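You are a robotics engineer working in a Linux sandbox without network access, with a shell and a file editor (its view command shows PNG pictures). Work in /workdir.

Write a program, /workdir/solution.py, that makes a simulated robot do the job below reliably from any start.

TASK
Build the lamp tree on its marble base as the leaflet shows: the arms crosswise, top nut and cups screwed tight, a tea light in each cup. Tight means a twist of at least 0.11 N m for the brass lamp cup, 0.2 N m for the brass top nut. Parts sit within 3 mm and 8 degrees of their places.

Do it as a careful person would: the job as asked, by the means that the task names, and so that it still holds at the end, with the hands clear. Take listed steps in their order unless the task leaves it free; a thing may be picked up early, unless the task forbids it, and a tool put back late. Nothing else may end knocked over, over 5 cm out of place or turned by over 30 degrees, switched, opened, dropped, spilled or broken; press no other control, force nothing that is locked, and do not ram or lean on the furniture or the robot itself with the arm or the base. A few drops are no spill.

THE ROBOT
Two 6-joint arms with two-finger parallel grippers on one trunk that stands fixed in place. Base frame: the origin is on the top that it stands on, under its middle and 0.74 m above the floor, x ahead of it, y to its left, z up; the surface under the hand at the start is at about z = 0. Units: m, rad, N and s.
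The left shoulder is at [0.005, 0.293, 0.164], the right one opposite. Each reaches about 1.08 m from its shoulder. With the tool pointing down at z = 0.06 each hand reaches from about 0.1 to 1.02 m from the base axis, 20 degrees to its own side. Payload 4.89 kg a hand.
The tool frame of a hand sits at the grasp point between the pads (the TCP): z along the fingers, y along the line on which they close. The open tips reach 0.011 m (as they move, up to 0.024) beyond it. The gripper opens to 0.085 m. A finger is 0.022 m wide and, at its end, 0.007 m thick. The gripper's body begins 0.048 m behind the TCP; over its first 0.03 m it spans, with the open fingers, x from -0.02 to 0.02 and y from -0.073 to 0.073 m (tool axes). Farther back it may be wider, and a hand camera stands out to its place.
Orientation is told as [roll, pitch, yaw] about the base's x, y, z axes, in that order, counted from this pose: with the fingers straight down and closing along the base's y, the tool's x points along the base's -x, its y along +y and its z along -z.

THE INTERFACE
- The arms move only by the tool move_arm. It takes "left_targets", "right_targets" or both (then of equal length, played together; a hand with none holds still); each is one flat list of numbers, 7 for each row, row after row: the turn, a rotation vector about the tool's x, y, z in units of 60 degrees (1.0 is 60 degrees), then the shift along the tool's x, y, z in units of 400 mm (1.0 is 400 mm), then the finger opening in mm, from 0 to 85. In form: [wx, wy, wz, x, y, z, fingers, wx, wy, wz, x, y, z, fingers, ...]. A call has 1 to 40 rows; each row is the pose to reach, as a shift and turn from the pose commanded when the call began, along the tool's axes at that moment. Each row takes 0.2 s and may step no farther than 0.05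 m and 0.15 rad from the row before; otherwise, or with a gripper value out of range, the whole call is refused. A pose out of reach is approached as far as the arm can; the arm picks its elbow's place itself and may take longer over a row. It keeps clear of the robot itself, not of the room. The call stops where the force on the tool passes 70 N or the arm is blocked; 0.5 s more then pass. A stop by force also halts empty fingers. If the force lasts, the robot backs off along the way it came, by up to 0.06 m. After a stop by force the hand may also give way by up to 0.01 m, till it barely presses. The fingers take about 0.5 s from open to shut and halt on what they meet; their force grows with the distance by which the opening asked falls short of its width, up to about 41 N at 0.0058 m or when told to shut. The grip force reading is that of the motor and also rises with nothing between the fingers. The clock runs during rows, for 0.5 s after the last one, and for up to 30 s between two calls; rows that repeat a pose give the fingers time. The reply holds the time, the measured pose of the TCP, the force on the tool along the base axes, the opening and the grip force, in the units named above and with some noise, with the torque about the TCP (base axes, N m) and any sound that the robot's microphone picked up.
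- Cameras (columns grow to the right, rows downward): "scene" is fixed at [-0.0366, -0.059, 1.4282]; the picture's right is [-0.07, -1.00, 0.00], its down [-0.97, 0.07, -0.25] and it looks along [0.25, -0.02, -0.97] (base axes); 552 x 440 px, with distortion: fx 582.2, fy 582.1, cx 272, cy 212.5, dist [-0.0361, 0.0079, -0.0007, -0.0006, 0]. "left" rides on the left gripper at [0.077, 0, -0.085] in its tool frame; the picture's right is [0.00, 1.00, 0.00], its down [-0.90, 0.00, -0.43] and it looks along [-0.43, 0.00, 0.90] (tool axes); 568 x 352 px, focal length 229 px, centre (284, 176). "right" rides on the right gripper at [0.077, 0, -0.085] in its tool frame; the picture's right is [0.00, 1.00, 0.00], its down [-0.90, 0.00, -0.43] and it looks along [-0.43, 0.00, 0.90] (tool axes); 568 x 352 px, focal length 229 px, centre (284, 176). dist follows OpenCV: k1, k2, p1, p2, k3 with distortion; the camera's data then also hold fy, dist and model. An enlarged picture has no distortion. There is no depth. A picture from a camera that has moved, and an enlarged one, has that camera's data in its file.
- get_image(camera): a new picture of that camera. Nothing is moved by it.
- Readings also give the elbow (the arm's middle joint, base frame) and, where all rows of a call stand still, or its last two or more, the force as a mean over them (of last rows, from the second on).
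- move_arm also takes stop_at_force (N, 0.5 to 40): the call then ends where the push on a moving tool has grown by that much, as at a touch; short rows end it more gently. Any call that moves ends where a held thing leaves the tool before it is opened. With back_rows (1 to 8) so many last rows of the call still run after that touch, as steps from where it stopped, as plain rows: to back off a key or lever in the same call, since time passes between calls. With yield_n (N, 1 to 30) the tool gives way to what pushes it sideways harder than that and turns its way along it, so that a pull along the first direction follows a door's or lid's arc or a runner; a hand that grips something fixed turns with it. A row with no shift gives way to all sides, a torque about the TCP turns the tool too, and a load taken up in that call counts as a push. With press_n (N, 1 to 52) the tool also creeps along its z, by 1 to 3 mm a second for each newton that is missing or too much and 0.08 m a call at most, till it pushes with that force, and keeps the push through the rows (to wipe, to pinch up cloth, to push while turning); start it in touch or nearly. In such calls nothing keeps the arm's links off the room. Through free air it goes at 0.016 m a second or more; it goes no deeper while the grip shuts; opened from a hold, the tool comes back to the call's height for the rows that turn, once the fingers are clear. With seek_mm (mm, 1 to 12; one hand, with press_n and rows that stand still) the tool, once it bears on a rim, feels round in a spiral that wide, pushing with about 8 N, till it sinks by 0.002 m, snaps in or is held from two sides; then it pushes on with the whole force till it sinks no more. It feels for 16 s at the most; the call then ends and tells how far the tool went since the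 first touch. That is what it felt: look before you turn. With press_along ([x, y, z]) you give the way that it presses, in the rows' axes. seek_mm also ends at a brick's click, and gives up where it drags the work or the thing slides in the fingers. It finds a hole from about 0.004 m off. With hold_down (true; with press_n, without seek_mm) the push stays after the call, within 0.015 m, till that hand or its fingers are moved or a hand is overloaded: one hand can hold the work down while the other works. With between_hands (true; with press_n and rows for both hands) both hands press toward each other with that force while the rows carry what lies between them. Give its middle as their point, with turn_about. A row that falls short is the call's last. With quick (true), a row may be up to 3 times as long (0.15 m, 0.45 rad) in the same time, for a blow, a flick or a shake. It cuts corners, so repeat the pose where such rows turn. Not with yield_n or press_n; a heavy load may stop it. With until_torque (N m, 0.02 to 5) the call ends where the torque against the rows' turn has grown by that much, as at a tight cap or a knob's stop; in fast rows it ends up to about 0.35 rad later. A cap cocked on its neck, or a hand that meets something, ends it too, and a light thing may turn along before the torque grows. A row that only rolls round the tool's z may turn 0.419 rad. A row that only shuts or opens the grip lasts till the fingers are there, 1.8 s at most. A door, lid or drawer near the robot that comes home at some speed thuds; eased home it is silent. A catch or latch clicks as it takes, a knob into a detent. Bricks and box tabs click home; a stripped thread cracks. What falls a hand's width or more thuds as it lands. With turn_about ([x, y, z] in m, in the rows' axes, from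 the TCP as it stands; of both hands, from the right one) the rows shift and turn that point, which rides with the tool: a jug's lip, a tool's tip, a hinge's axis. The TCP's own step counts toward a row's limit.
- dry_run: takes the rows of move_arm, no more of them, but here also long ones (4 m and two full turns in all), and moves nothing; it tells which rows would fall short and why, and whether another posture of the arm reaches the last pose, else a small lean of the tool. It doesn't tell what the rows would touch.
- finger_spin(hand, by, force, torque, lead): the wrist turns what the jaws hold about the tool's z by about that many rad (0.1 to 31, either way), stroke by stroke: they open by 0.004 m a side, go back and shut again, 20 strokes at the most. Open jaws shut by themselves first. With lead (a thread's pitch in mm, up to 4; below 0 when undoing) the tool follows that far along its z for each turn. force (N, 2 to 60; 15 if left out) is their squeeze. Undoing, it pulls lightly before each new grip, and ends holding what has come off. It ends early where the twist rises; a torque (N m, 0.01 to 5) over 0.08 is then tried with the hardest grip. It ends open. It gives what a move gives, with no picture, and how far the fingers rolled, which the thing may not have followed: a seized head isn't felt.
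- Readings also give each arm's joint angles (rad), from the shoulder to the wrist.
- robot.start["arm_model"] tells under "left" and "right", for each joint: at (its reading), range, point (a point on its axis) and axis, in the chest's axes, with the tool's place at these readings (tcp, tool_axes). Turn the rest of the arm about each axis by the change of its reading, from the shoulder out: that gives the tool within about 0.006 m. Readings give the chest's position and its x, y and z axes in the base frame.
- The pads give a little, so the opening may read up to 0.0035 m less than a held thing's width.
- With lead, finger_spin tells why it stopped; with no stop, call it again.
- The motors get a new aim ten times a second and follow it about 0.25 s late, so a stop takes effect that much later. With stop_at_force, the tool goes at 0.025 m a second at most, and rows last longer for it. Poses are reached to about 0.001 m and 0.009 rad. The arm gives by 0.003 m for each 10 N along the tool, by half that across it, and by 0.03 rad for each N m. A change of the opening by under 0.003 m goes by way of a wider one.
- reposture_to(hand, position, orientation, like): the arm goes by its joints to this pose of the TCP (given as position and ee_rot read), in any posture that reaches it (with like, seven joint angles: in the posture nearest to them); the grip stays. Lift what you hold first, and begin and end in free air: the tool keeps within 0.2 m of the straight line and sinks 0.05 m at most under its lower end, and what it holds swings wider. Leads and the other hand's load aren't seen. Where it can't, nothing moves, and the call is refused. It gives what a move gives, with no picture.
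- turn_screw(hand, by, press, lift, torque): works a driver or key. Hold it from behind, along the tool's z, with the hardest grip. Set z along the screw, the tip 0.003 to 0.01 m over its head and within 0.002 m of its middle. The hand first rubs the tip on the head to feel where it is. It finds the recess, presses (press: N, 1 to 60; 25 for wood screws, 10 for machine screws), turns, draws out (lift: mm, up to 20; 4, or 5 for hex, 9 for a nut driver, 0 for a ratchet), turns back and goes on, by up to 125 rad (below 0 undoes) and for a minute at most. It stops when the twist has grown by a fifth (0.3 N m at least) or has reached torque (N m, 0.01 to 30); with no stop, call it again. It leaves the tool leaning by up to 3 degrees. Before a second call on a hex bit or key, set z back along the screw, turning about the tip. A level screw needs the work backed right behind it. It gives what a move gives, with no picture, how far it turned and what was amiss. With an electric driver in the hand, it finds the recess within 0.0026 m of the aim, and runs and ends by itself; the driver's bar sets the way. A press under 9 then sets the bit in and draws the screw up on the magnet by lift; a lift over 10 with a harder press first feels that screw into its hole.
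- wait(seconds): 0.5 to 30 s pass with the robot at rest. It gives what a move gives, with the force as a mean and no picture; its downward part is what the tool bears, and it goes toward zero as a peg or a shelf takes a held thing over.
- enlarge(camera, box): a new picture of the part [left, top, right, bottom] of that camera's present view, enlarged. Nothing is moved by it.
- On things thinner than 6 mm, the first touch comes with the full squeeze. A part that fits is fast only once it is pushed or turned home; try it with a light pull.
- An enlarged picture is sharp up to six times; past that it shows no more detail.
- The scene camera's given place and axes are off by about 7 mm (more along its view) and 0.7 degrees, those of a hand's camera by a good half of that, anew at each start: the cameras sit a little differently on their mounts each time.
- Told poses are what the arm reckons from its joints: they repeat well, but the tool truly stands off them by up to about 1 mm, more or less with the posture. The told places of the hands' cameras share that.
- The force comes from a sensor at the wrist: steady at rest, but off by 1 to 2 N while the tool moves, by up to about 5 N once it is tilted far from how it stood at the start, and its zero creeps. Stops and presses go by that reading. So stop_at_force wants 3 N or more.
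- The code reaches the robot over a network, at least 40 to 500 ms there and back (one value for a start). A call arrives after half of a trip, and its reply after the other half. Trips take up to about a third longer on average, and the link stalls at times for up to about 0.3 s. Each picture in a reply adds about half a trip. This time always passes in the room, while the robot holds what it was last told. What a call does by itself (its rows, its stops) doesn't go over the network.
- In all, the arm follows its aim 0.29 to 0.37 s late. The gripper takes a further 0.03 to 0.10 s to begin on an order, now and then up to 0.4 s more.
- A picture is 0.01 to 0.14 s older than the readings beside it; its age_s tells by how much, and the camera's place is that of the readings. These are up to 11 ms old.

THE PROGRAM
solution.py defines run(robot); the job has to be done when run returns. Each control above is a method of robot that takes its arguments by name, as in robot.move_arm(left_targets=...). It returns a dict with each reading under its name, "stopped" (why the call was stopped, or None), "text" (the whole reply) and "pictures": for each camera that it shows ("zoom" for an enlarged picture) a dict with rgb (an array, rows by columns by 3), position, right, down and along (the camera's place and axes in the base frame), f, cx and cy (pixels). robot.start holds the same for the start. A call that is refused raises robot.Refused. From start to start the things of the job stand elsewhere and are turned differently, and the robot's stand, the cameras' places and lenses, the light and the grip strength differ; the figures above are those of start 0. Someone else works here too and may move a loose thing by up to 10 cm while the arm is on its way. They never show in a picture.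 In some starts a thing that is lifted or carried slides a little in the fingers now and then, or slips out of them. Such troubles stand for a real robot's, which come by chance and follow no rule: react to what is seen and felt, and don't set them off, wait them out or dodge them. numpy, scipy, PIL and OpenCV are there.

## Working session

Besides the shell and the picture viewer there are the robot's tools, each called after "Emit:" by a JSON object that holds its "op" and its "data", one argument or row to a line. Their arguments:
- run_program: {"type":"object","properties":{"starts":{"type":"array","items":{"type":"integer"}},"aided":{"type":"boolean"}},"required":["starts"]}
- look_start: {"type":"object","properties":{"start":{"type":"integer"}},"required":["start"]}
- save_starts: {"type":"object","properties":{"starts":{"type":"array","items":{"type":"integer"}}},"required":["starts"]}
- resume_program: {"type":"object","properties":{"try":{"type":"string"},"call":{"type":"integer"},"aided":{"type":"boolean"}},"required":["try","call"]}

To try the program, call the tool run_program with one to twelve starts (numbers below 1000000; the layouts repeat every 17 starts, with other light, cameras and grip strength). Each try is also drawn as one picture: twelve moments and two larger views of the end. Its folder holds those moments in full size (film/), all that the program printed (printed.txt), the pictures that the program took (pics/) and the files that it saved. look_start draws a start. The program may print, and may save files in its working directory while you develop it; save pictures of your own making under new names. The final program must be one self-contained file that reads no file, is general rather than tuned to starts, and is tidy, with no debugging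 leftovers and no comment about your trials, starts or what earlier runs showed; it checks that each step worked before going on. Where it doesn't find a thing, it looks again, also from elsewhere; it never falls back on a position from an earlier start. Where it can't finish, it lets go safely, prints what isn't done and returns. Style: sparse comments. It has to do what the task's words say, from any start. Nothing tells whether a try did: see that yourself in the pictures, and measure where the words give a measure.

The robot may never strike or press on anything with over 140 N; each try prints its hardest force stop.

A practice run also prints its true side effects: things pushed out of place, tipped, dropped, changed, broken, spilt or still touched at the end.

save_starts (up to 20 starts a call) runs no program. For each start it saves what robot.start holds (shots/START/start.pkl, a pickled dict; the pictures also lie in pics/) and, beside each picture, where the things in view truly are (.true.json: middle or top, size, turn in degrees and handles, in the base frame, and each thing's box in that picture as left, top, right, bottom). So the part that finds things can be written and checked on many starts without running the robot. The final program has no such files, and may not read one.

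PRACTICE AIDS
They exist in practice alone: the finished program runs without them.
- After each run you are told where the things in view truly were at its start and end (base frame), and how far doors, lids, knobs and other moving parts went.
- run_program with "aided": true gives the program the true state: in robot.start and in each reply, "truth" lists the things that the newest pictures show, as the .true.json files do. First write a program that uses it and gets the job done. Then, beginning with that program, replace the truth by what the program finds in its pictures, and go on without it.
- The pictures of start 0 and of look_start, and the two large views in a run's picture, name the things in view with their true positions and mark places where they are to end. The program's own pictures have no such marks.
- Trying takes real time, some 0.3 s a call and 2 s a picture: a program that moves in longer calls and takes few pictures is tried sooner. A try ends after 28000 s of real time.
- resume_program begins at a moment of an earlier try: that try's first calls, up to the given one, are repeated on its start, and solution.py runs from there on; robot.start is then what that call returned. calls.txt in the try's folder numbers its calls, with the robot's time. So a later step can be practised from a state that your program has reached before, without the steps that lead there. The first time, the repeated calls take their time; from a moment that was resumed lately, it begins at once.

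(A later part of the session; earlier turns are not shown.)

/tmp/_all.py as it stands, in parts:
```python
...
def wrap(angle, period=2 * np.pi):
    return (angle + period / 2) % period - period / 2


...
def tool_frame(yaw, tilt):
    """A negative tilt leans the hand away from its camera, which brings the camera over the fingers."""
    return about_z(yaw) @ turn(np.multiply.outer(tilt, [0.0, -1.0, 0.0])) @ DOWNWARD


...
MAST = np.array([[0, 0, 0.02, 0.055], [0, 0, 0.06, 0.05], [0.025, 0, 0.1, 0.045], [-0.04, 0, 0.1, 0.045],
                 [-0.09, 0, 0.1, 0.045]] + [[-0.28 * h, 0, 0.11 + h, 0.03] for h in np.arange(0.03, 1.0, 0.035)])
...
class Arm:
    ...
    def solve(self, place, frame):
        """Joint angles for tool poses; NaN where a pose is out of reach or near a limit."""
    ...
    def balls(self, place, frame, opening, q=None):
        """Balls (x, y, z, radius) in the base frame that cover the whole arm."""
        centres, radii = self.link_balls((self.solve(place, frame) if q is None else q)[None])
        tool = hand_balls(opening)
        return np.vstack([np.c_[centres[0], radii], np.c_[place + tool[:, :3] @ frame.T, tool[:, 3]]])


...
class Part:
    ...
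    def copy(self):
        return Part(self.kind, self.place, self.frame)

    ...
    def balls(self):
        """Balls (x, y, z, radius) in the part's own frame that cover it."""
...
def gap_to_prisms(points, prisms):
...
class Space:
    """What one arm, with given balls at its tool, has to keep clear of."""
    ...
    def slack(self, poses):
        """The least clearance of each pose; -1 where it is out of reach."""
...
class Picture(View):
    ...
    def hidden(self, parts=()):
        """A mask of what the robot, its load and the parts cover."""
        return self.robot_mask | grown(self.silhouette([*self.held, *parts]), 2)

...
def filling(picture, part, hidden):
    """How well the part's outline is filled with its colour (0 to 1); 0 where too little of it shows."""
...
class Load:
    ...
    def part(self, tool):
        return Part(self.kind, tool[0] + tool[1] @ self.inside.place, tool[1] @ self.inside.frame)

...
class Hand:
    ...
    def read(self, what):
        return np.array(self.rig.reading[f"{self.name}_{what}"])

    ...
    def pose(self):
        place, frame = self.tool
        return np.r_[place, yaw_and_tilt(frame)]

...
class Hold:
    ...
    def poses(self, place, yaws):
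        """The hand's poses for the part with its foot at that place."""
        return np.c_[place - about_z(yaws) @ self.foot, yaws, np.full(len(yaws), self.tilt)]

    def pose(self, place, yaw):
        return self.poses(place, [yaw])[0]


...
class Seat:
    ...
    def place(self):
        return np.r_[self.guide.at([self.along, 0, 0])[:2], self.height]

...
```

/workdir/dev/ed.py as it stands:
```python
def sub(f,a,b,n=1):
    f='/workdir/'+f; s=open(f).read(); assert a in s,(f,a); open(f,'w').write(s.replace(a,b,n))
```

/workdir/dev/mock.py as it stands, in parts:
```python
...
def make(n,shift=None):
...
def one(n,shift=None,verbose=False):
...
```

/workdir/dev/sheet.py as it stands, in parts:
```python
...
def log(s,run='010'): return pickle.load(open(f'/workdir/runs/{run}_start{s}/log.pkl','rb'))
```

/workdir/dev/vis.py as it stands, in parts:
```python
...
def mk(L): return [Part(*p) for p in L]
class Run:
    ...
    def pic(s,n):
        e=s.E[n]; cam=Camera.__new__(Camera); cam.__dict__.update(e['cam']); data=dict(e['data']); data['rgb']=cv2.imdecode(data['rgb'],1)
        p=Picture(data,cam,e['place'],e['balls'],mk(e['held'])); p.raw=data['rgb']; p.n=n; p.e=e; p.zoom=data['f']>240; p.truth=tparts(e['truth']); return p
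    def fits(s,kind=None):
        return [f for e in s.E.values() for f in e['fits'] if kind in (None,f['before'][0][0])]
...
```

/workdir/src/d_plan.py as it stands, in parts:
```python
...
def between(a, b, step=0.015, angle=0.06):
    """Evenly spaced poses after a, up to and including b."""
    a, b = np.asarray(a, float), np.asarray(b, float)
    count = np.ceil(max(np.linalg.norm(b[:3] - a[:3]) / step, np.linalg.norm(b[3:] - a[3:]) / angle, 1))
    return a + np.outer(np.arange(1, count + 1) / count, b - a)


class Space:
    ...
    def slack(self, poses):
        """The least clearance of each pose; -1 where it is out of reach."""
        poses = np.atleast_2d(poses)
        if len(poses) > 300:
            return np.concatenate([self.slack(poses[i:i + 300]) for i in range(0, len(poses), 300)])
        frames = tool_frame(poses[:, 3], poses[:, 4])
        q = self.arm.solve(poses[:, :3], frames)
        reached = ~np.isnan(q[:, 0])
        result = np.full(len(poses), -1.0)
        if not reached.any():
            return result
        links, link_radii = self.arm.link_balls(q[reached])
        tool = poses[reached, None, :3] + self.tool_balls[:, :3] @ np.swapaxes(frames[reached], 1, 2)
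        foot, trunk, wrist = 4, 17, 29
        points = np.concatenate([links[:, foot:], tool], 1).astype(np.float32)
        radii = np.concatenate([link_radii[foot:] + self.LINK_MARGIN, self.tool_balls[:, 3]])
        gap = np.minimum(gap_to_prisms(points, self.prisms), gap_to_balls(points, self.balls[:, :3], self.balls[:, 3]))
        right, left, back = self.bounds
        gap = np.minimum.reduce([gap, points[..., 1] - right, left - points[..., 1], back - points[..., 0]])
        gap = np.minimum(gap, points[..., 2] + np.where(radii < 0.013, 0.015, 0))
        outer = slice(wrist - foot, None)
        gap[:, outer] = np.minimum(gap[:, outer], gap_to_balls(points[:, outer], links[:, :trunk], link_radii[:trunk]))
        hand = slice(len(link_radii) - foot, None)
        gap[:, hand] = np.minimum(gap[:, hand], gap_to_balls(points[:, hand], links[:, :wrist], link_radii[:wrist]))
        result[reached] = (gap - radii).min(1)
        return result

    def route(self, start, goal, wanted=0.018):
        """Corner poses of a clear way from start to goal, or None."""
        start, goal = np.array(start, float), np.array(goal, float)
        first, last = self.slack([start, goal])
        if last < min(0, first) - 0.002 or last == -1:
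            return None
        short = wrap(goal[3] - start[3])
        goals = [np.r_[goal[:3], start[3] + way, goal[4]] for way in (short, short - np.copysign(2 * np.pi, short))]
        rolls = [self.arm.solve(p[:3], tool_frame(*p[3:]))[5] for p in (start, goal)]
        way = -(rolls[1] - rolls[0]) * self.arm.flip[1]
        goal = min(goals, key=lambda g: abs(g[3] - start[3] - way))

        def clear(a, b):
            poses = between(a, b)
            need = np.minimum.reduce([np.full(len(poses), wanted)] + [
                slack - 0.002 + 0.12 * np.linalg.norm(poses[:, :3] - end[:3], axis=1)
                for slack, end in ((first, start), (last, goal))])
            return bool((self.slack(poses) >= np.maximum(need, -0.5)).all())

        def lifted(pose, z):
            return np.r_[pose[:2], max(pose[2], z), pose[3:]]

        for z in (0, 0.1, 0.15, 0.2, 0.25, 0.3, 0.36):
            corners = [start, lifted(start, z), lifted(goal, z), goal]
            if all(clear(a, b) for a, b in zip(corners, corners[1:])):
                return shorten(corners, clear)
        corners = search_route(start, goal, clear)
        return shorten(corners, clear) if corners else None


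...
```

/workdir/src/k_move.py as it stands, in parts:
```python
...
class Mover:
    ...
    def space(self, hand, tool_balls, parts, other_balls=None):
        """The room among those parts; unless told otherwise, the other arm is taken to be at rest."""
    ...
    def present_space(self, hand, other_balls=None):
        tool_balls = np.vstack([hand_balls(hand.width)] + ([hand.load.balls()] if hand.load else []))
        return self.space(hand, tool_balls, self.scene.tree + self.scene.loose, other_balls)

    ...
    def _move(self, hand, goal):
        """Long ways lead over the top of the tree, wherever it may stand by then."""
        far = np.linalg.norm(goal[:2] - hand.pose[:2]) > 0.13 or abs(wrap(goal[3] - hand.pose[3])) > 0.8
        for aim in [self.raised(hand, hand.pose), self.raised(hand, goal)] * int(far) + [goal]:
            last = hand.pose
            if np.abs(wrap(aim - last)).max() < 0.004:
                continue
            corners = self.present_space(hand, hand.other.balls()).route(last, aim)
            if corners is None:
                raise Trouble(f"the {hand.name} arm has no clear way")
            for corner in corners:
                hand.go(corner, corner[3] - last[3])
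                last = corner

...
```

```bash
cd /workdir && cat dev/dbg.py dev/r2.py dev/mock.py dev/mock2.py dev/vis.py dev/tt.py dev/ins.py dev/ed.py dev/mk.sh
```

```text
# ======== dev only
import pickle,time,traceback
np.set_printoptions(precision=4,suppress=True,linewidth=200)
NAMES={'marble lamp base':'base','long lamp arm':'long arm','short lamp arm':'short arm','brass top nut':'top nut','brass lamp cup':'cup'}
class D: truth=[]; log=[]; rig=None; calls=0; pics=0; verbose=False; scene=None; npic=0; keep=True
_TR=open('trace.txt','w')
def P(*a): print(f"[{D.rig.reading['clock'] if D.rig else 0:6.1f} c{D.calls} p{D.npic}]",*a,file=_TR,flush=True)
def true_near(part):
    T=[t for t in D.truth if NAMES.get(t['name'],t['name'])==part.kind]
    if not T: return 'no truth'
    c=part.at([0,0,HEIGHT[part.kind]/2]); t=min(T,key=lambda t:np.linalg.norm(t['centre']-c))
    y=f" dyaw {np.degrees(wrap(heading(part.frame)-np.radians(t['yaw']),np.pi/2)):.1f}" if part.kind in('base','long arm','short arm') else ''
    return f"err {np.round((c-t['centre'])*1000,1)} tilt {t['tilt']}/{np.degrees(np.arccos(min(1,part.frame[2,2]))):.1f}{y}"
class Spy:
    def __init__(s,r): s._r=r; s.start=r.start; s.Refused=r.Refused
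    def __getattr__(s,k):
        f=getattr(s._r,k)
        def g(**kw):
            r=f(**kw); D.calls+=1
            if r.get('pictures'):
                D.npic+=1
                if 'truth' in r: D.truth=r['truth']
            if k=='move_arm':
                h='left' if 'left_targets' in kw else 'right'
                ex=[l for l in r['text'].split('\n') if not l.startswith(('left','right','chest','clock','stops so')) and l.strip()]
                if D.verbose or r['stopped'] or any('sound' in l.lower() or 'hear' in l.lower() for l in ex):
                    P('   mv',h,len(kw[h+'_targets'])//7,{a:b for a,b in kw.items() if 'targets' not in a},r[h+'_position'],r[h+'_ee_rot'],'F',r[h+'_ft_force'],'T',r[h+'_ft_torque'],'w',r[h+'_grip_width'],r[h+'_grasp_force'],'|',r['stopped'],'|',' / '.join(ex)[:200])
            elif k=='wait' and D.verbose:
                h=D.verbose
                P('   wt',r[h+'_position'],r[h+'_ee_rot'],'F',r[h+'_ft_force'],'T',r[h+'_ft_torque'],'w',r[h+'_grip_width'],r[h+'_grasp_force'])
            return r
        return g
_Rig_init=Rig.__init__
def _ri(s,robot): _Rig_init(s,robot); D.rig=s
Rig.__init__=_ri
_Pic_init=Picture.__init__
def _pi(s,data,camera,place,balls,held):
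    _Pic_init(s,data,camera,place,balls,held); s.n=D.npic
    if D.keep: D.log.append(dict(n=D.npic,data={k:(cv2.imencode('.png',v)[1] if k=='rgb' else v) for k,v in data.items()},cam=dict(camera.__dict__),place=place,balls=balls,held=[(p.kind,p.place,p.frame) for p in held],truth=D.truth,
        tree=[(p.kind,p.place.copy(),p.frame.copy()) for p in (D.scene.tree if D.scene else [])],loose=[(p.kind,p.place.copy(),p.frame.copy()) for p in (D.scene.loose if D.scene else [])],fits=[]))
Picture.__init__=_pi
_Scene_init=Scene.__init__
def _si(s,a): _Scene_init(s,a); D.scene=s
Scene.__init__=_si
_fit=fit
def fit(parts,pictures,doubt,covers=(),axes=np.eye(3),pivot=None,camera_doubt=(0,)*6):
    before=[(p.kind,p.place.copy(),p.frame.copy()) for p in parts]; t=time.process_time()
    r=_fit(parts,pictures,doubt,covers,axes,pivot,camera_doubt)
    if D.keep: D.log[-1]['fits'].append(dict(before=before,after=[(p.kind,p.place.copy(),p.frame.copy()) for p in parts],pics=[p.n for p in pictures],doubt=doubt,covers=[(p.kind,p.place.copy(),p.frame.copy()) for p in covers],axes=axes,pivot=pivot,support=r))
    P(f"  fit {parts[0].kind}x{len(parts)} pics{[p.n for p in pictures]} sup {r:.2f} at {parts[0].place} moved {np.round((parts[0].place-before[0][1])*1000,1)}",true_near(parts[0]),f'{time.process_time()-t:.1f}s')
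    return r
_match=match
def match(picture,part,doubt,covers):
    r=_match(picture,part,doubt,covers); P(f'    match {part.kind} {r:.2f}'); return r
_forget=Scene.forget
def _fg(s,part): P('  forget',part.kind,part.place,true_near(part)); _forget(s,part)
Scene.forget=_fg
def trace(cls,name,res=False):
    f=getattr(cls,name)
    def show(a): return a.name if isinstance(a,Hand) else f'{a.kind}@{a.place}' if isinstance(a,(Part,Seat)) else f'hold{a.tilt}' if isinstance(a,Hold) else [show(x) for x in a] if isinstance(a,(tuple,list)) else '' if callable(a) else np.round(a,3) if isinstance(a,float) else a
    def g(s,*a,**k):
        P(name,*[show(x) for x in a]); r=f(s,*a,**k)
        if res: P('  ->',name,show(r))
        return r
    setattr(cls,name,g)
def finish():
    pickle.dump(dict(log=D.log,table=(D.scene.table.felt,D.scene.table.covered,D.scene.table.prisms,D.scene.table.bounds)),open('log.pkl','wb'))
    P('cpu',time.process_time())
for n in ('calibrate','search'): trace(Mover,n)
for n in ('pick','inspect','free_spot','set_down','bring_nearer'): trace(Handler,n,True)
for n in ('install','aim','screw','best_quarter'): trace(Builder,n,True)
def loud(cls,name,static=False):
    f=getattr(cls,name)
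    def g(s,hand,*a,**k):
        P('>>',name); old=D.verbose; D.verbose=hand.name
        try: return f(hand,*a,**k) if static else f(s,hand,*a,**k)
        finally: D.verbose=old
    setattr(cls,name,g)
loud(Handler,'lower'); loud(Builder,'tighten',True)
def dump_truth(tag):
    r=D.rig.robot.get_image(camera='scene')
    for t in r.get('truth',[]): P('   T',tag,t['name'],t['centre'],'tilt',t['tilt'],'yaw',t['yaw'])
_gc=Builder.get_clear
def gc(s):
    P('TROUBLE',traceback.format_exc().strip().split('\n')[-1],[(h.name,h.pose,h.width) for h in s.hands]); _gc(s); dump_truth('after')
Builder.get_clear=gc
def run(robot):
    m=Builder(Spy(robot))
    try: m.build(); print('done')
    except Exception: P(traceback.format_exc()); print(traceback.format_exc()[-300:])
    finish()
exec(open('/workdir/dev/vis.py').read())
import sys,traceback,io,contextlib
SRC={**{i:f'017_start{i}' for i in range(8)},**{i:f'020_start{i}' for i in (8,9,10,11,13,14,15,16)},12:'013_start12'}
def world(n):
    f=f'/tmp/world{n}.pkl'
    if not os.path.exists(f):
        r=Run(SRC[n]); e=max([e for e in r.E.values() if len(e['tree'])==1],key=lambda e:(len(e['loose']),-e['n']))
        tree,loose=e['tree'],list(e['loose'])
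        if len(loose)<13:
            T=[t for k in r.E.values() for t in tparts(k['truth']) if t.place[2]<0.003 and t.kind!='base']
            for t in T:
                if all(np.linalg.norm(t.place-l[1])>0.02 for l in loose) and [l[0] for l in loose].count(t.kind)<COUNT[t.kind]: loose.append((t.kind,t.place,t.frame))
        pickle.dump((tree,loose,r.table),open(f,'wb'))
    return pickle.load(open(f,'rb'))
class Fake:
    class Refused(Exception): pass
    def __init__(s,n): s.start=start(n); s.r={k:v for k,v in s.start.items() if k!='pictures'}; s.r['stopped']=None; s.calls=0; s.worst=(1,''); s.m=None; s.tag=''; s.asked={}
    def put(s,h,p,R):
        q=s.m.rig.hands[h].arm.solve(p,R)
        if np.isnan(q[0]): s.note(-1,'unreachable'); return False
        s.r[h+'_position']=p.tolist(); s.r[h+'_ee_rot']=Rotation.from_matrix(R@DOWNWARD.T).as_euler('xyz').tolist(); s.r[h+'_joint angles']=np.insert(q,2,0).tolist(); return True
    def note(s,v,w=''):
        if v<s.worst[0]: s.worst=(round(float(v),4),w+' '+'>'.join(f.name for f in traceback.extract_stack() if f.filename.endswith('_all.py'))[-60:]+' '+s.tag)
    def move_arm(s,**k):
        h='left' if 'left_targets' in k else 'right'; rows=np.reshape(k[h+'_targets'],(-1,7)); hand=s.m.rig.hands[h]; p,R=rpose(s.r,h); s.r=dict(s.r); s.calls+=1
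        assert len(rows)<=40
        d=np.diff(np.vstack([np.zeros(7),rows]),axis=0); assert np.linalg.norm(d[:,3:6],axis=1).max()*.4<0.05
        s.r['clock']+=0.2*len(rows)+0.8; poses=[]
        for r in rows:
            P,Q=p+R@r[3:6]*.4,R@turn(r[:3]*np.pi/3)
            if not s.put(h,P,Q): break
            poses.append(np.r_[P,yaw_and_tilt(Q)])
        w=rows[-1,6]/1000; near=[x for x in s.m.scene.loose+s.m.scene.tree[1:] if np.linalg.norm((x.place-P)[:2])<(0.06 if x.kind in BAR_REACH else 0.03)]
        near.sort(key=lambda x:np.linalg.norm(x.at([0,0,HEIGHT[x.kind]/2])-P)); was=s.asked.get(h,1); s.asked[h]=w
        if w<0.001: w=WIDTH[near[0].kind] if was>=0.001 and near else s.r[h+'_grip_width']
        s.r[h+'_grip_width']=w
        if poses:
            parts=s.m.scene.tree+[x for x in s.m.scene.loose if all(np.linalg.norm((x.place-q[:3])[:2])>(0.06 if x.kind in BAR_REACH else 0.03) for q in (P,p))]
            s.note(s.m.space(hand,hand_balls(w),parts,hand.other.balls()).slack(np.array(poses)).min())
        return s.r
    def wait(s,seconds): s.calls+=1; s.r['clock']+=seconds+.5; return s.r
class Dummy: held=[]
Hand.picture=lambda s,points=None:Dummy()
def fit(*a,**k): return 0.9
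def _look(s,hand,for_loose=True): s.tree_lost=False; return Dummy()
Scene.look=_look; Scene.refine=lambda s,h,p:True
Handler.lower=lambda s,hand,height,*a,**k:hand.shift((height-hand.load.part(hand.tool).place[2])*UP)
exec(open('/workdir/dev/mock2.py').read())
def make(n,shift=None):
    f=Fake(n); m=Builder(f); f.m=m; tree,loose,tb=world(n); sc=m.scene
    sc.tree,sc.loose,sc.tree_lost=mk(tree),mk(loose),False
    sc.table.felt,sc.table.covered,sc.table.prisms,sc.table.bounds=tb
    if shift is not None:
        rg=np.random.default_rng(shift)
        for p in [sc.tree[0]]+[sc.loose[i] for i in rg.permutation(len(sc.loose))[:3]]:
            o=np.array(sc.table.prisms+[q for x in sc.tree+sc.loose if x is not p for q in x.prisms()]+[prism((0,0),radius=.1,high=1),prism((0,.293),radius=.08,high=1),prism((0,-.293),radius=.08,high=1)])
            for _ in range(200):
                a=rg.uniform(0,6.28); c=Part(p.kind,p.place+rg.uniform(.04,.1)*np.array([np.cos(a),np.sin(a),0]),p.frame@about_z(rg.uniform(-.3,.3)))
                pts=c.surroundings(0).reshape(-1,3)*[1,1,0]+0.005*UP
                if gap_to_prisms(pts,o).min()>0.025 and pts[:,0].min()>0.06: p.place,p.frame=c.place,c.frame; break
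    m.rests={h:m.rest_pose(h) for h in m.hands}
    for h in m.hands: f.put(h.name,m.rests[h][:3],tool_frame(*m.rests[h][3:]))
    m.rig.reading=f.r; m.survey=lambda:None
    return m,f
def one(n,shift=None,verbose=False):
    m,f=make(n,shift); t=time.process_time(); relays=[]
    bn=m.bring_nearer
    def b(kind,*a): relays.append(kind); return bn(kind,*a)
    m.bring_nearer=b; ins=m.install
    def i(seat): f.tag=seat.kind; return ins(seat)
    m.install=i
    if not verbose:
        def gc(*a): raise RuntimeError(str(sys.exc_info()[1]))
        m.get_clear=gc
    try:
        with contextlib.redirect_stdout(io.StringIO()): m.build()
        res='ok'
    except Exception as e: res=f'FAIL {f.tag}: {e}'; one.tb=traceback.format_exc()
    print(n,shift,np.round(m.scene.tree[0].place[:2],2),res,f'cpu{time.process_time()-t:.0f} calls{f.calls} t{f.r["clock"]:.0f}',f.worst,relays,flush=True); return m,f
if __name__=='__main__':
    for a in sys.argv[1:]:
        a=a.split(':'); one(int(a[0]),int(a[1]) if len(a)>1 else None)
        if os.environ.get('TB'): print(getattr(one,'tb','')[:2500])
def _screw(s,hand,seat,ap):
    axis=hand.load.part(hand.tool).place; hand.load=None
    hand.twist(ap.swing/2,axis); hand.grip(WIDTH[seat.kind]+RELEASE_PLAY); hand.roll(-ap.swing); hand.roll(0.6)
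Builder.screw=_screw
exec(open('/workdir/dev/load.py').read()); exec(open('/workdir/dev/sheet.py').read())
import time,copy
NAMES={'marble lamp base':'base','long lamp arm':'long arm','short lamp arm':'short arm','brass top nut':'top nut','brass lamp cup':'cup'}
def tparts(T):
    out=[]
    for t in T:
        k=NAMES.get(t['name'],t['name'])
        if k in SHAPES:
            p=Part(k,[*t['centre'][:2],t['foot_top_z'][0]],about_z(np.radians(t['yaw']))); p.tilt=t['tilt']; out.append(p)
    return out
def mk(L): return [Part(*p) for p in L]
class Run:
    def __init__(s,name):
        s.name=name; d=pickle.load(open(glob.glob(f'/workdir/runs/{name}/log.pkl')[0],'rb')); s.E={e['n']:e for e in d['log']}; s.table=d['table']
    def pic(s,n):
        e=s.E[n]; cam=Camera.__new__(Camera); cam.__dict__.update(e['cam']); data=dict(e['data']); data['rgb']=cv2.imdecode(data['rgb'],1)
        p=Picture(data,cam,e['place'],e['balls'],mk(e['held'])); p.raw=data['rgb']; p.n=n; p.e=e; p.zoom=data['f']>240; p.truth=tparts(e['truth']); return p
    def fits(s,kind=None):
        return [f for e in s.E.values() for f in e['fits'] if kind in (None,f['before'][0][0])]
def overlay(p,parts,covers=(),k=2,crop=None):
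    im=cv2.resize(np.ascontiguousarray(getattr(p,'raw',p.rgb.astype(np.uint8))),None,fx=k,fy=k,interpolation=cv2.INTER_CUBIC)
    E=Edges(p,parts,covers)
    if len(E.points):
        uv=(E.layout()[1]+0.5)*k-0.5
        for u in uv: cv2.circle(im,tuple(np.round(u*16).astype(int)),10,(0,255,255),-1,cv2.LINE_AA,4)
        if crop:
            lo=np.maximum(uv.min(0)-crop,0).astype(int); hi=(uv.max(0)+crop).astype(int); im=im[lo[1]:hi[1],lo[0]:hi[0]]
    return im
PAL=np.array([[60,110,70],[255,255,255],[220,180,0],[200,140,90],[255,0,0],[0,255,0],[0,120,255],[0,0,0]],np.uint8)
def cropat(p,part,im,m=0.012):
    uv=p.project(part.surroundings(m).reshape(-1,3)); k=im.shape[0]/p.rgb.shape[0]
    lo=np.maximum(uv.min(0)*k,0).astype(int); hi=(uv.max(0)*k).astype(int); return im[lo[1]:hi[1],lo[0]:hi[0]]
def near(p,part): return min([t for t in p.truth if t.kind==part.kind],key=lambda t:np.linalg.norm(t.place-part.place),default=None)
import sys,re
for r in sys.argv[1:]:
    print('==',r); on=False; out=[]
    for l in open(f'/workdir/runs/{r}/trace.txt'):
        h=l[:l.find(']')+1]; b=l[len(h):].strip()
        if b.startswith('screw'): on=True; print(h,b[:60]); continue
        if b.startswith('-> screw') or b.startswith('TROUBLE'): on=False; print('   ',' '.join(out)[:900]); out=[]; print(h,b[:90]); continue
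        if not on: continue
        if b.startswith('>> tighten'): out.append('\n    TIGHTEN'); continue
        m=re.search(r'^(mv|wt).*\] \[(.*?)\] F \[(.*?)\] T \[(.*?)\] w (\S+) (\S+)',b)
        if m: out.append(f"{m[1][0]}{'!' if 'stopped' in b else ''}({m[2].split(',')[2].strip()}:{m[4].split(',')[2].strip()})"+(f'g{m[6]}' if "1 {}" in b else ''))
import sys,re,glob,numpy as np
for f in sorted(glob.glob(f'/workdir/runs/{sys.argv[1]}*/trace.txt')):
    L=open(f).read().split('\n')
    for i,l in enumerate(L):
        if re.search(r'\] inspect',l):
            o=[]
            for k in L[i+1:i+4]:
                m=re.search(r'fit (.*?)x1 pics\[(\d+)\] sup (\S+) .*moved \[(.*?)\] err \[(.*?)\] tilt (\S+)',k)
                if m: mv=np.array(m[4].split(),float); e=np.array(m[5].split(),float); o.append(f'{m[3]} e{np.round(e,1).tolist()} t{m[6]}'); kind=m[1]; n=m[2]
            if o: print(f.split('/')[-2][4:],kind,n,'true',np.round(mv-e,1).tolist(),'|',' | '.join(o))
def sub(f,a,b,n=1):
    f='/workdir/'+f; s=open(f).read(); assert a in s,(f,a); open(f,'w').write(s.replace(a,b,n))
#!/bin/bash
cat /workdir/src/[a-y]_*.py "$@" > /workdir/solution.py
```

```bash
cd /workdir && ls runs | tail -40 | tr '\n' ' '; ls runs/017_start0; cat dev/load.py dev/sheet.py
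```

```text
010_start0 010_start1 010_start11 010_start12 010_start2 010_start3 010_start4 010_start8 011_start1 011_start2 011_start3 012_start0 013_start0 013_start12 013_start4 014_start0 014_start1 014_start2 015_start0 015_start1 015_start2 016_start0 017_start0 017_start1 017_start2 017_start3 017_start4 017_start5 017_start6 017_start7 018_start6 019_start2 020_start10 020_start11 020_start13 020_start14 020_start15 020_start16 020_start8 020_start9 calls.txt
film
film.png
log.pkl
pics
printed.txt
solution.py
trace.txt
import glob,os,pickle,json
_src=''.join(open(f).read() for f in sorted(glob.glob('/workdir/src/[a-y]_*.py')))
open('/tmp/_all.py','w').write(_src)
exec(compile(_src,'/tmp/_all.py','exec'),globals())
np.set_printoptions(precision=4,suppress=True,linewidth=160)
def start(s): return pickle.load(open(f'/workdir/shots/{s}/start.pkl','rb'))
def rpose(r,h): return np.array(r[h+'_position']), Rotation.from_euler('xyz',r[h+'_ee_rot']).as_matrix()@DOWNWARD
def proj(pc,X):
    q=np.asarray(X,float)-pc['position']; z=q@pc['along']; x=(q@pc['right'])/z; y=(q@pc['down'])/z
    if 'dist' in pc:
        k=pc['dist']; r2=x*x+y*y; s=1+k[0]*r2+k[1]*r2*r2; x,y=x*s,y*s
    return np.stack([pc['f']*x+pc['cx'],pc['f']*y+pc['cy']],-1),z
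import pickle,sys,cv2,numpy as np
def sheet(ims,cols,scale,out,labels=None):
    ims=[cv2.resize(i,None,fx=scale,fy=scale,interpolation=cv2.INTER_AREA if scale<1 else cv2.INTER_LINEAR) for i in ims]
    h=max(i.shape[0] for i in ims); w=max(i.shape[1] for i in ims); rows=-(-len(ims)//cols)
    M=np.zeros((rows*h,cols*w,3),np.uint8)
    for k,i in enumerate(ims):
        M[k//cols*h:k//cols*h+i.shape[0],k%cols*w:k%cols*w+i.shape[1]]=i
        if labels: cv2.putText(M,labels[k],(k%cols*w+3,k//cols*h+12),0,0.4,(255,255,0),1)
    cv2.imwrite(out,M[...,::-1])
def log(s,run='010'): return pickle.load(open(f'/workdir/runs/{run}_start{s}/log.pkl','rb'))
```

View /workdir/start0/pics/000_scene.png

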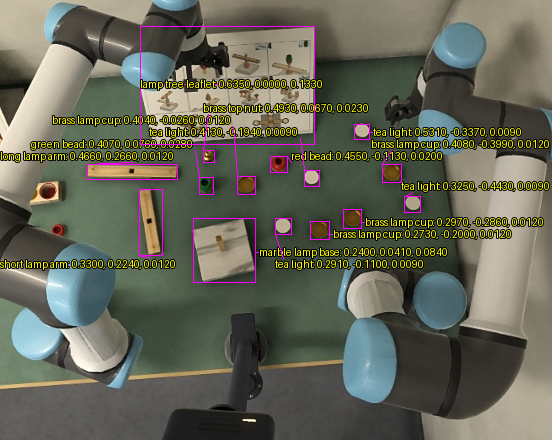

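```bash
cd /workdir && cat > /tmp/e.py <<'EOF'
exec(open('/workdir/dev/ed.py').read())
sub('src/d_plan.py','''        frames = tool_frame(poses[:, 3], poses[:, 4])
        q = self.arm.solve(poses[:, :3], frames)
        reached = ~np.isnan(q[:, 0])
        result = np.full(len(poses), -1.0)
''','''        return self.slack_at(poses[:, :3], tool_frame(poses[:, 3], poses[:, 4]))

    def slack_at(self, places, frames):
        q = self.arm.solve(places, frames)
        reached = ~np.isnan(q[:, 0])
        result = np.full(len(places), -1.0)
''')
sub('src/d_plan.py','tool = poses[reached, None, :3] +','tool = places[reached, None] +')
EOF
python /tmp/e.py && (time python dev/mock.py 0 1 2 3 4 5 6 7 8 > /tmp/m1.txt 2>&1 & time python dev/mock.py 9 10 11 12 13 14 15 16 > /tmp/m2.txt 2>&1; wait); cat /tmp/m1.txt /tmp/m2.txt
```

```text
0 None [0.24 0.04] FAIL green bead: the place of the green bead can't be seen cpu2 calls52 t83 (0.0074, ' build>install>put>shift>send>move red bead') []
1 None [ 0.3  -0.02] ok cpu10 calls291 t461 (0.0005, ' build>install>put>shift>send>move tea light') []
2 None [0.32 0.1 ] FAIL tea light: the left arm has no clear way cpu19 calls275 t447 (0.0005, ' build>install>put>shift>send>move tea light') ['top nut']
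3 None [ 0.37 -0.01] FAIL red bead: the marble base can't be seen cpu0 calls8 t14 (0.0161, ' build>install>fetch>pick>shift>send>move red bead') []
4 None [ 0.18 -0.04] ok cpu10 calls339 t526 (0.0005, ' build>install>put>shift>send>move tea light') ['tea light', 'tea light']
5 None [0.28 0.03] FAIL red bead: the right arm has no clear way cpu6 calls1 t1 (0.0251, ' build>install>fetch>pick>grip>send>move red bead') []
6 None [0.35 0.05] ok cpu14 calls313 t498 (0.0005, ' build>install>put>shift>send>move tea light') ['tea light']
7 None [ 0.26 -0.06] ok cpu13 calls369 t587 (0.0005, ' build>install>put>shift>send>move tea light') ['cup', 'cup', 'cup', 'tea light', 'tea light']
8 None [ 0.28 -0.02] ok cpu12 calls339 t535 (0.0005, ' build>install>put>shift>send>move tea light') ['top nut', 'tea light', 'tea light']
9 None [ 0.22 -0.02] ok cpu12 calls329 t516 (0.0005, ' build>install>put>shift>send>move tea light') ['cup', 'tea light']
10 None [0.24 0.01] FAIL long arm: the place of the long arm can't be seen cpu1 calls29 t50 (0.0074, ' build>install>put>shift>send>move red bead') []
11 None [0.25 0.01] ok cpu15 calls367 t583 (0.0005, ' build>install>put>shift>send>move tea light') ['top nut', 'cup', 'cup', 'tea light']
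12 None [ 0.29 -0.29] FAIL cup: the right arm has no clear way cpu10 calls110 t179 (0.0024, ' build>install>put>shift>send>move short arm') ['cup']
13 None [0.27 0.03] ok cpu10 calls308 t484 (0.0005, ' build>install>put>shift>send>move tea light') ['tea light']
14 None [ 0.32 -0.06] ok cpu10 calls337 t533 (0.0005, ' build>install>put>shift>send>move tea light') ['cup', 'cup', 'tea light']
15 None [0.26 0.09] ok cpu9 calls307 t490 (0.0005, ' build>install>put>shift>send>move tea light') ['tea light']
16 None [ 0.41 -0.03] ok cpu14 calls330 t523 (0.0005, ' build>install>put>shift>send>move tea light') ['tea light', 'tea light']
real	1m25.698s
user	1m18.717s
sys	0m4.349s

real	1m30.051s
user	1m21.967s
sys	0m5.998s
```

```bash
cd /workdir && cat > /tmp/q.py <<'EOF'
__name__='x'
exec(open('/workdir/dev/mock.py').read())
_r=Space.route
def r(s,a,b,wanted=0.018):
    o=_r(s,a,b,wanted)
    if o is None:
        print('NOROUTE',s.arm.name,np.round(a,3),np.round(b,3),s.slack([a,b]),file=sys.stderr)
        for p in (a,b):
            print('  q',s.arm.solve(np.array(p[:3]),tool_frame(*p[3:])),'up',s.slack([np.r_[p[:2],z,p[3:]] for z in np.arange(0.05,0.6,0.05)]),file=sys.stderr)
    return o
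Space.route=r
for n in (2,5,12): one(n); print([l.strip() for l in one.tb.split('\n') if 'line' in l and '_all' in l])
EOF
python /tmp/q.py
```

```text
2 None [0.32 0.1 ] FAIL tea light: the left arm has no clear way cpu19 calls275 t447 (0.0005, ' build>install>put>shift>send>move tea light') ['top nut']
['File "/tmp/_all.py", line 1647, in install', 'File "/tmp/_all.py", line 1578, in put', 'File "/tmp/_all.py", line 1558, in aim', 'File "/tmp/_all.py", line 1260, in travel', 'File "/tmp/_all.py", line 1249, in _move', 'File "/tmp/_all.py", line 1690, in build', 'File "/tmp/_all.py", line 1660, in install']
5 None [0.28 0.03] FAIL red bead: the right arm has no clear way cpu6 calls1 t1 (0.0251, ' build>install>fetch>pick>grip>send>move red bead') []
['File "/tmp/_all.py", line 1646, in install', 'File "/tmp/_all.py", line 1524, in fetch', 'File "/tmp/_all.py", line 1369, in pick', 'File "/tmp/_all.py", line 1260, in travel', 'File "/tmp/_all.py", line 1249, in _move', 'File "/tmp/_all.py", line 1682, in build', 'File "/tmp/_all.py", line 1660, in install']
12 None [ 0.29 -0.29] FAIL cup: the right arm has no clear way cpu9 calls110 t179 (0.0024, ' build>install>put>shift>send>move short arm') ['cup']
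['File "/tmp/_all.py", line 1646, in install', 'File "/tmp/_all.py", line 1523, in fetch', 'File "/tmp/_all.py", line 1485, in bring_nearer', 'File "/tmp/_all.py", line 1369, in pick', 'File "/tmp/_all.py", line 1260, in travel', 'File "/tmp/_all.py", line 1249, in _move', 'File "/tmp/_all.py", line 1688, in build', 'File "/tmp/_all.py", line 1660, in install']NOROUTE left [ 0.207 -0.374  0.236  2.094  0.   ] [0.275 0.1   0.275 2.225 0.   ] [0.017  0.0428]
  q [ 1.221   0.7985  0.7271  1.5257  1.5708 -2.9678] up [ 0.016   0.0123  0.0202  0.0336  0.0084 -0.0132 -1.     -1.     -1.     -1.     -1.    ]
  q [ 0.6253 -0.3031  2.009   1.706   1.5708  2.8506] up [-0.043  -0.023  -0.015  -0.012   0.0235  0.0654  0.0684  0.0684  0.0684  0.0684  0.0684]
NOROUTE right [ 0.33 -0.32  0.55 -0.    0.  ] [ 0.139  0.104  0.088  2.356 -0.95 ] [0.0251 0.0096]
  q [-0.1294 -0.3851  1.3161  0.931   1.5708 -0.1294] up [0.0113 0.0251 0.0251 0.0251 0.0251 0.0251 0.0251 0.0251 0.0251 0.0251 0.0251]
  q [ 1.4581  0.6243  1.5249  1.4324  2.2604 -0.6307] up [ 0.0065  0.0067 -0.0069 -0.0239 -0.0417 -0.0648 -0.0892 -0.1089 -0.1115 -0.0756 -1.    ]
NOROUTE right [ 0.295 -0.286  0.268  1.625  0.   ] [ 0.173 -0.717  0.265  1.963  0.   ] [0.05   0.0228]
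  q [ 0.0015 -0.6496  2.202   1.5524  1.5708 -1.6238] up [-0.043  -0.043  -0.008   0.0159  0.0344  0.0684  0.0684  0.0684  0.0684  0.0684  0.0684]
  q [-1.6437 -0.4988  2.1468  1.6479  1.5708  2.676 ] up [0.013  0.0228 0.0228 0.0228 0.0228 0.0228 0.0228 0.0228 0.0228 0.0228 0.0228]
```

```bash
cd /workdir && cat > /tmp/e.py <<'EOF'
s=open('/workdir/src/d_plan.py').read()
i=s.index('    def route(self')
s=s[:i]+'''    def route(self, start, goal, wanted):
        """Corner poses of a way from start to goal that keeps the wanted clearance except near its ends; or None."""
        start, goal = np.array(start, float), np.array(goal, float)
        first, last = self.slack([start, goal])
        if last < min(0, first) - 0.002 or last == -1:
            return None
        joints = [self.arm.solve(pose[:3], tool_frame(*pose[3:])) for pose in (start, goal)]
        unwinding = np.nan_to_num((joints[1] - joints[0]) @ [1, 0, 0, 0, 0, -1]) * self.arm.flip[1]
        goal[3] = start[3] + unwinding + wrap(goal[3] - start[3] - unwinding)

        def free_share(a, b):
            poses = between(a, b)
            need = np.minimum.reduce([np.full(len(poses), wanted)] + [
                slack - 0.002 + 0.12 * np.linalg.norm(poses[:, :3] - end[:3], axis=1)
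                for slack, end in ((first, start), (last, goal))])
            return np.logical_and.accumulate(self.slack(poses) >= np.maximum(need, -0.5)).mean()

        def lifted(pose, z):
            return np.r_[pose[:2], max(pose[2], z), pose[3:]]

        for z in (0, 0.1, 0.15, 0.2, 0.25, 0.3, 0.36):
            corners = [start, lifted(start, z), lifted(goal, z), goal]
            if all(free_share(a, b) == 1 for a, b in zip(corners, corners[1:])):
                return shorten(corners, free_share)
        corners = search_route(start, goal, free_share)
        return shorten(corners, free_share) if corners else None


def shorten(corners, free_share):
    kept, i = [], 0
    while i < len(corners) - 1:
        i = next(j for j in range(len(corners) - 1, i, -1) if j == i + 1 or free_share(corners[i], corners[j]) == 1)
        kept.append(corners[i])
    return kept


def search_route(start, goal, free_share):
    """Grows a random tree from either end until the two meet."""
    random = np.random.default_rng(0)
    scale = np.array([1, 1, 1, 0.08, 0.25])
    low = np.minimum(start, goal) - [0.15, 0.15, 0, 0.7, 0.3]
    high = np.maximum(start, goal) + [0.25, 0.15, 0.15, 0.7, 0.3]
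    trees = [[[start]], [[goal]]]

    def grow(tree, aim):
        branch = tree[np.argmin(np.linalg.norm((np.array([branch[-1] for branch in tree]) - aim) * scale, axis=1))]
        share = free_share(branch[-1], aim)
        if share > 0:
            tree.append(branch + [branch[-1] + (aim - branch[-1]) * (share if share == 1 else 0.8 * share)])
        return share

    for attempt in range(800):
        grown, other = trees[attempt % 2], trees[1 - attempt % 2]
        if grow(grown, random.uniform(low, high)) > 0 and grow(other, grown[-1][-1]) == 1:
            return trees[0][-1] + trees[1][-1][-2::-1]
    return None
'''
open('/workdir/src/d_plan.py','w').write(s)
exec(open('/workdir/dev/ed.py').read())
sub('src/k_move.py','''            corners = self.present_space(hand, hand.other.balls()).route(last, aim)
''','''            space = self.present_space(hand, hand.other.balls())
            corners = space.route(last, aim, 0.018) or space.route(last, aim, 0.008)
''')
EOF
python /tmp/e.py; cat > /tmp/q.py <<'EOF'
__name__='x'
exec(open('/workdir/dev/mock.py').read())
_r=Space.route
def r(s,a,b,wanted=0.018):
    t=time.process_time(); o=_r(s,a,b,wanted); t=time.process_time()-t
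    if o is None or t>0.3:
        print('ROUTE',wanted,None if o is None else len(o),round(t,1),s.arm.name,np.round(a,3),np.round(b,3),s.slack([a,b]),file=sys.stderr)
        if o: print(np.round(o,2),file=sys.stderr)
    return o
Space.route=r
for n in (2,5,12): one(n)
EOF
python /tmp/q.py
```

```text
2 None [0.32 0.1 ] ok cpu17 calls327 t537 (0.0005, ' build>install>put>shift>send>move tea light') ['top nut', 'tea light']
5 None [0.28 0.03] FAIL red bead: the right arm has no clear way cpu13 calls9 t17 (0.0096, ' build>install>fetch>pick>travel>_move>go>send>move red bead') []
12 None [ 0.29 -0.29] FAIL cup: the right arm has no clear way cpu12 calls109 t182 (0.0024, ' build>install>put>shift>send>move short arm') ['cup']ROUTE 0.018 None 5.2 right [ 0.33 -0.32  0.55 -0.    0.  ] [ 0.139  0.104  0.088  2.356 -0.95 ] [0.0251 0.0096]
ROUTE 0.008 3 0.7 right [ 0.33 -0.32  0.55 -0.    0.  ] [ 0.139  0.104  0.088  2.356 -0.95 ] [0.0251 0.0096]
[[ 0.34 -0.19  0.2   2.05 -0.36]
 [ 0.12  0.07  0.11  2.42 -0.96]
 [ 0.14  0.1   0.09  2.36 -0.95]]
ROUTE 0.018 None 3.0 right [ 0.139  0.104  0.088  2.356 -0.95 ] [ 0.379  0.126  0.275  1.571 -0.95 ] [0.0096 0.0166]
ROUTE 0.008 None 3.2 right [ 0.139  0.104  0.088  2.356 -0.95 ] [ 0.379  0.126  0.275  1.571 -0.95 ] [0.0096 0.0166]
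ROUTE 0.018 2 0.3 right [ 0.334 -0.112  0.086 -1.913  0.   ] [ 0.295 -0.436  0.275  6.222  0.   ] [-0.009   0.0107]
[[ 0.37 -0.01  0.11  0.12 -0.26]
 [ 0.29 -0.44  0.28 -0.06  0.  ]]
ROUTE 0.018 None 4.0 right [ 0.295 -0.286  0.268  1.625  0.   ] [ 0.173 -0.717  0.265  1.963  0.   ] [0.05   0.0228]
ROUTE 0.008 None 3.9 right [ 0.295 -0.286  0.268  1.625  0.   ] [ 0.173 -0.717  0.265  1.963  0.   ] [0.05   0.0228]
```

```bash
cd /workdir && cat > /tmp/q.py <<'EOF'
__name__='x'
exec(open('/workdir/dev/mock.py').read())
m,f=make(12); h=m.hands[1]; print(m.scene.table.bounds,[(p.kind,np.round(p.place[:2],2).tolist()) for p in m.scene.loose])
sp=m.present_space(h)
ys=np.arange(-0.8,0.2,0.04); 
for z in (0.1,0.265,0.4):
  print('z',z,'   ',' '.join(f'{int(round(y*100)):3d}' for y in ys))
  for x in np.arange(0.6,0.05,-0.05):
    print(f'{x:.2f}      ',' '.join(f'{int(max(-99,1000*sp.slack([[x,y,z,yaw,0] for yaw in np.arange(0,6.28,0.5)]).max())):3d}' for y in ys))
EOF
python /tmp/q.py
```

```text
(np.float64(-0.8400000000000056), np.float64(0.914999999999957), np.float64(0.745)) [('short arm', [0.33, -0.11]), ('tea light', [0.47, -0.36]), ('red bead', [0.18, -0.34]), ('green bead', [0.46, -0.22]), ('cup', [0.15, -0.64]), ('cup', [0.17, -0.72]), ('cup', [0.24, -0.5]), ('cup', [0.36, -0.54]), ('tea light', [0.32, -0.68]), ('tea light', [0.34, -0.6]), ('tea light', [0.31, -0.42]), ('long arm', [0.54, -0.03]), ('top nut', [0.25, -0.1])]
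z 0.1     -80 -76 -72 -68 -64 -60 -56 -52 -48 -44 -40 -36 -32 -28 -24 -20 -16 -12  -8  -4   0   4   8  12  16
0.60       -48 -16  14  18   8  -9 -16 -19 -22 -15  -7  -6   0  -4  -6  -6  -6   3   6  21  43  68  68  68  52
0.55       -38  -6  25  44  26  19   5  -2   5   8   8  23  34  34  34  34  34  34  44  48  62  68  68  68  62
0.50       -26   5  37  43  44  45  38  38  38  44  49  49  57  52  47  50  48  57  68  68  68  68  68  68  64
0.45       -18  19  34  37  41  44  45  48  52  57  64  68  68  60  44  42  60  68  68  68  68  68  68  63  55
0.40       -18  22  32  33  35  39  44  45  48  53  61  68  58  50  55  59  65  68  68  68  68  68  68  55  54
0.35       -18  22  32  32  32  33  37  44  45  49  56  42  22  15  26  45  67  68  68  68  68  68  68  54  54
0.30       -18  22  38  36  34  32  32  34  41  43  51  26   0 -23   8  37  67  61  62  68  68  68  68  56  55
0.25       -18  22  50  47  45  41  37  33  -2 -45 -17  23  14   7  20  46  66  54  53  62  68  68  68  59  54
0.20       -18  22  59  59  59  55  29  -5 -99 -99 -99 -99 -10  27  49  67  68  67  67  68  68  68  68  65  35
0.15       -18  22  61  65  59  31 -15 -99 -99 -99 -99 -99 -99 -15  35  59  68  68  68  66  61  65  68  39   4
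0.10       -18  22  61  62  53  12 -99 -99 -99 -99 -99 -99 -99 -99  10  53  68  68  50  34  26  34  35  23 -12
z 0.265     -80 -76 -72 -68 -64 -60 -56 -52 -48 -44 -40 -36 -32 -28 -24 -20 -16 -12  -8  -4   0   4   8  12  16
0.60       -48 -16  14  45  47  49  49  49  49  51  61  61  68  68  68  68  68  68  68  68  68  68  68  68  68
0.55       -38  -6  25  44  45  47  50  53  57  62  68  68  68  68  68  68  68  68  68  68  68  68  68  68  68
0.50       -26   5  37  43  44  45  47  50  55  60  66  68  68  68  68  68  68  68  68  68  68  68  68  68  68
0.45       -18  19  34  37  41  44  45  48  52  57  64  68  68  68  68  68  68  68  68  68  68  68  68  68  68
0.40       -18  22  32  33  35  39  44  45  48  53  61  68  68  68  68  68  68  68  68  68  68  68  68  68  68
0.35       -18  22  32  32  32  33  37  44  45  49  56  66  68  68  68  68  68  68  68  68  68  68  68  68  68
0.30       -18  22  38  36  34  32  32  34  24  15  39  62  68  68  68  68  68  68  68  68  68  68  68  68  68
0.25       -18  22  50  47  45  41  37  23  -2 -36 -16  55  68  68  68  68  68  68  68  68  68  68  68  68  68
0.20       -18  22  59  59  59  59  53  47 -99 -99 -99 -99  66  68  68  68  68  68  68  68  68  68  68  58  44
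0.15       -18  22  61  65  64  56  35 -99 -99 -99 -99 -99 -99  62  68  68  68  68  68  68  68  68  39  14  -1
0.10       -18  22  61  62  62  64 -99 -99 -99 -99 -99 -99 -99 -99  68  68  68  68  68  68  68  44   8 -22 -46
z 0.4     -80 -76 -72 -68 -64 -60 -56 -52 -48 -44 -40 -36 -32 -28 -24 -20 -16 -12  -8  -4   0   4   8  12  16
0.60       -48 -16  14  45  47  49  52  55  60  65  68  68  68  68  68  68  68  68  68  68  68  68  68  68 -99
0.55       -38  -6  25  44  45  47  50  53  57  62  68  68  68  68  68  68  68  68  68  68  68  68  68  68  68
0.50       -26   5  37  43  44  45  47  50  55  60  66  68  68  68  68  68  68  68  68  68  68  68  68  68  68
0.45       -18  19  34  37  41  44  45  48  52  57  64  68  68  68  68  68  68  68  68  68  68  68  68  68  68
0.40       -18  22  32  33  35  39  44  45  48  53  61  68  68  68  68  68  68  68  68  68  68  68  68  68  68
0.35       -18  22  32  32  32  33  37  44  45  49  56  66  68  68  68  68  68  68  68  68  68  68  68  68  68
0.30       -18  22  38  36  34  32  32  34  41  38  51  62  68  68  68  68  68  68  68  68  68  68  68  68  68
0.25       -18  22  50  47  45  41  37  33  32   4   0  55  68  68  68  68  68  68  68  68  68  68  68  68  68
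0.20       -18  22  59  59  59  59  58  56 -99 -99 -99 -99  66  68  68  68  68  68  68  68  68  68  68  61  49
0.15       -18  22  61  65  64  63  60 -99 -99 -99 -99 -99 -99  68  68  68  68  68  68  68  68  68  42  17   0
0.10       -18  22  61  62  62  64 -99 -99 -99 -99 -99 -99 -99 -99  68  68  68  68  68  68  68  47  11 -20 -44
```

```bash
cd /workdir && cat > /tmp/q.py <<'EOF'
__name__='x'
exec(open('/workdir/dev/mock.py').read())
_r=Space.route; K=[]
def r(s,a,b,wanted=0.018):
    o=_r(s,a,b,wanted)
    if o is None or s.slack(a)[0]<-0.004: K.append((s,a,b)); print('K',o is None,np.round(a,3),s.slack(a),[f.name for f in traceback.extract_stack()][-6:],file=sys.stderr)
    return o
Space.route=r
one(12)
s,a,b=K[-1]; print(s.arm.limits)
b=b.copy(); b[3]-=2*np.pi
print(np.round(s.slack(between(a,b))*1000))
for p in ([0.4,-0.4,0.3],[0.35,-0.6,0.3]):
    print(np.round(s.slack([[*p,y,0] for y in np.arange(-4.4,2,0.15)])*1000))
EOF
python /tmp/q.py
```

```text
12 None [ 0.29 -0.29] FAIL cup: the right arm has no clear way cpu10 calls109 t182 (0.0024, ' build>install>put>shift>send>move short arm') ['cup']
[[-2.9671  2.9671]
 [-1.6581  1.9548]
 [ 0.0349  2.8623]
 [-1.1519  4.7648]
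 [-2.9671  2.9671]
 [-3.0543  3.0543]]
[ 49.  49.  49.  50.  51.  52.  51.  48.  44.  41.  38.  34.  31.  28.  24.  20.  17.  13.  10.   6.   2.  -1.  -5.  -8. -12. -15. -18. -22. -24. -27. -29.
 -34. -37. -38. -37. -35. -34. -34. -32. -31. -29. -27. -25. -23. -20. -18. -15. -12. -10.  -7.  -5.  -2.   0.   1.   2.   2.   3.   4.   5.   6.   7.   8.
   9.  10.  12.  13.  14.  16.  17.  18.  20.  20.  20.  20.  20.  20.  20.  20.  20.  21.  21.  21.  21.  21.  21.  22.  22.  22.  22.  22.  22.  23.  23.
  23.  23.  23.  23.  24.  24.  23.]
[   20.    20.    20.    20.    20.    20. -1000. -1000.    20.    20.    20.    20.    20.    20.    20.    20.    20.    20.    20.    20.    20.    20.
    20.    20.    20.    20.    20.    20.    20.    20.    20.    20.    20.    20.    20.    20.    20.    20.    20.    20.    20.    20.    20.]
[  -33.   -33. -1000.   -33.   -33.   -33.   -33.   -33.   -33.   -33.   -33.   -33.   -33.   -33.   -33.   -33.   -33.   -33.   -33.   -33.   -33.   -33.
   -33.   -33.   -33.   -33.   -33.   -33.   -33.   -33.   -33.   -33.   -33.   -33.   -33.   -33.   -33.   -33.   -33.   -33.   -33.   -33.   -33.]K False [ 0.334 -0.112  0.086 -1.913  0.   ] [-0.009] ['install', 'put', 'aim', 'travel', '_move', 'r']
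K True [ 0.295 -0.286  0.268  1.625  0.   ] [0.05] ['b', 'bring_nearer', 'pick', 'travel', '_move', 'r']
K True [ 0.295 -0.286  0.268  1.625  0.   ] [0.05] ['b', 'bring_nearer', 'pick', 'travel', '_move', 'r']
```

```bash
cd /workdir && cat >> /tmp/q.py <<'EOF'
p=np.array([0.35,-0.6,0.3,0,0]); B=s.arm.balls(p[:3],tool_frame(0.,0.),0.06)
d=np.linalg.norm(B[:,None,:3]-s.balls[None,:,:3],axis=2)-B[:,None,3]-s.balls[None,:,3]
i,j=np.unravel_index(d.argmin(),d.shape); print(d.min(),i,j,len(MAST),B[i],s.balls[j])
g=gap_to_prisms(B[:,:3],s.prisms)-B[:,3]; print(g.argmin(),g.min(),B[g.argmin()]); print(s.bounds)
EOF
python /tmp/q.py 2>&1 | tail -4
```

```text
   -33.   -33.   -33.   -33.   -33.   -33.   -33.   -33.   -33.   -33.   -33.   -33.   -33.   -33.   -33.   -33.   -33.   -33.   -33.   -33.   -33.]
0.17190715869138376 14 15 33 [ 0.0805 -0.1881  0.5499  0.07  ] [-0.1064  0.      0.49    0.03  ]
6 -0.022514076083187055 [ 0.1828 -0.3338  0.164   0.07  ]
(np.float64(-0.8400000000000056), np.float64(0.914999999999957), np.float64(0.745))
```

```bash
cd /workdir && cat > /tmp/q.py <<'EOF'
exec(open('/workdir/dev/vis.py').read())
for name in sorted(glob.glob('runs/017*'))+sorted(glob.glob('runs/01[456]*')):
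    name=name.split('/')[1]
    if not os.path.exists(f'runs/{name}/log.pkl'): continue
    r=Run(name); o=[]
    for f in r.fits():
        if len(f['doubt'])==6 and f['doubt'][:3]==[0.001,0.001,0.005]:
            p=r.pic(f['pics'][0]); part=mk(f['after'])[0]
            o.append(f"{part.kind[:5]} {f['support']:.2f}/{filling(p,part,p.hidden()):.2f}")
    print(name,*o,sep=' | ')
EOF
python /tmp/q.py
```

```text
017_start0 | red b 0.90/0.86 | long  0.70/0.95
017_start1 | red b 0.96/0.84 | long  0.70/0.94 | green 0.97/0.69 | short 0.80/0.97 | top n 0.97/0.96
017_start2 | red b 0.95/0.86 | long  0.80/0.94 | green 0.92/0.69 | short 0.76/0.97
017_start3
017_start4 | red b 0.96/0.86 | long  0.77/0.95 | green 0.89/0.68 | short 0.88/0.97 | top n 0.98/0.96 | cup 0.93/0.87
017_start5
017_start6 | red b 0.95/0.85 | long  0.80/0.95 | green 0.93/0.68 | short 0.77/0.97
017_start7 | red b 0.93/0.85 | long  0.77/0.95 | green 0.92/0.70 | short 0.82/0.98
014_start0 | red b 0.90/0.85
014_start1
014_start2 | red b 0.95/0.86
015_start0 | red b 0.90/0.86 | long  0.75/0.96 | green 0.90/0.70 | short 0.74/0.98
015_start1 | red b 0.98/0.84 | long  0.75/0.94 | green 0.96/0.69 | short 0.77/0.97
015_start2 | red b 0.93/0.86 | long  0.76/0.94 | green 0.90/0.69 | short 0.77/0.97
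016_start0 | red b 0.92/0.85 | long  0.70/0.95 | green 0.89/0.71 | short 0.81/0.98 | top n 0.95/0.95
```

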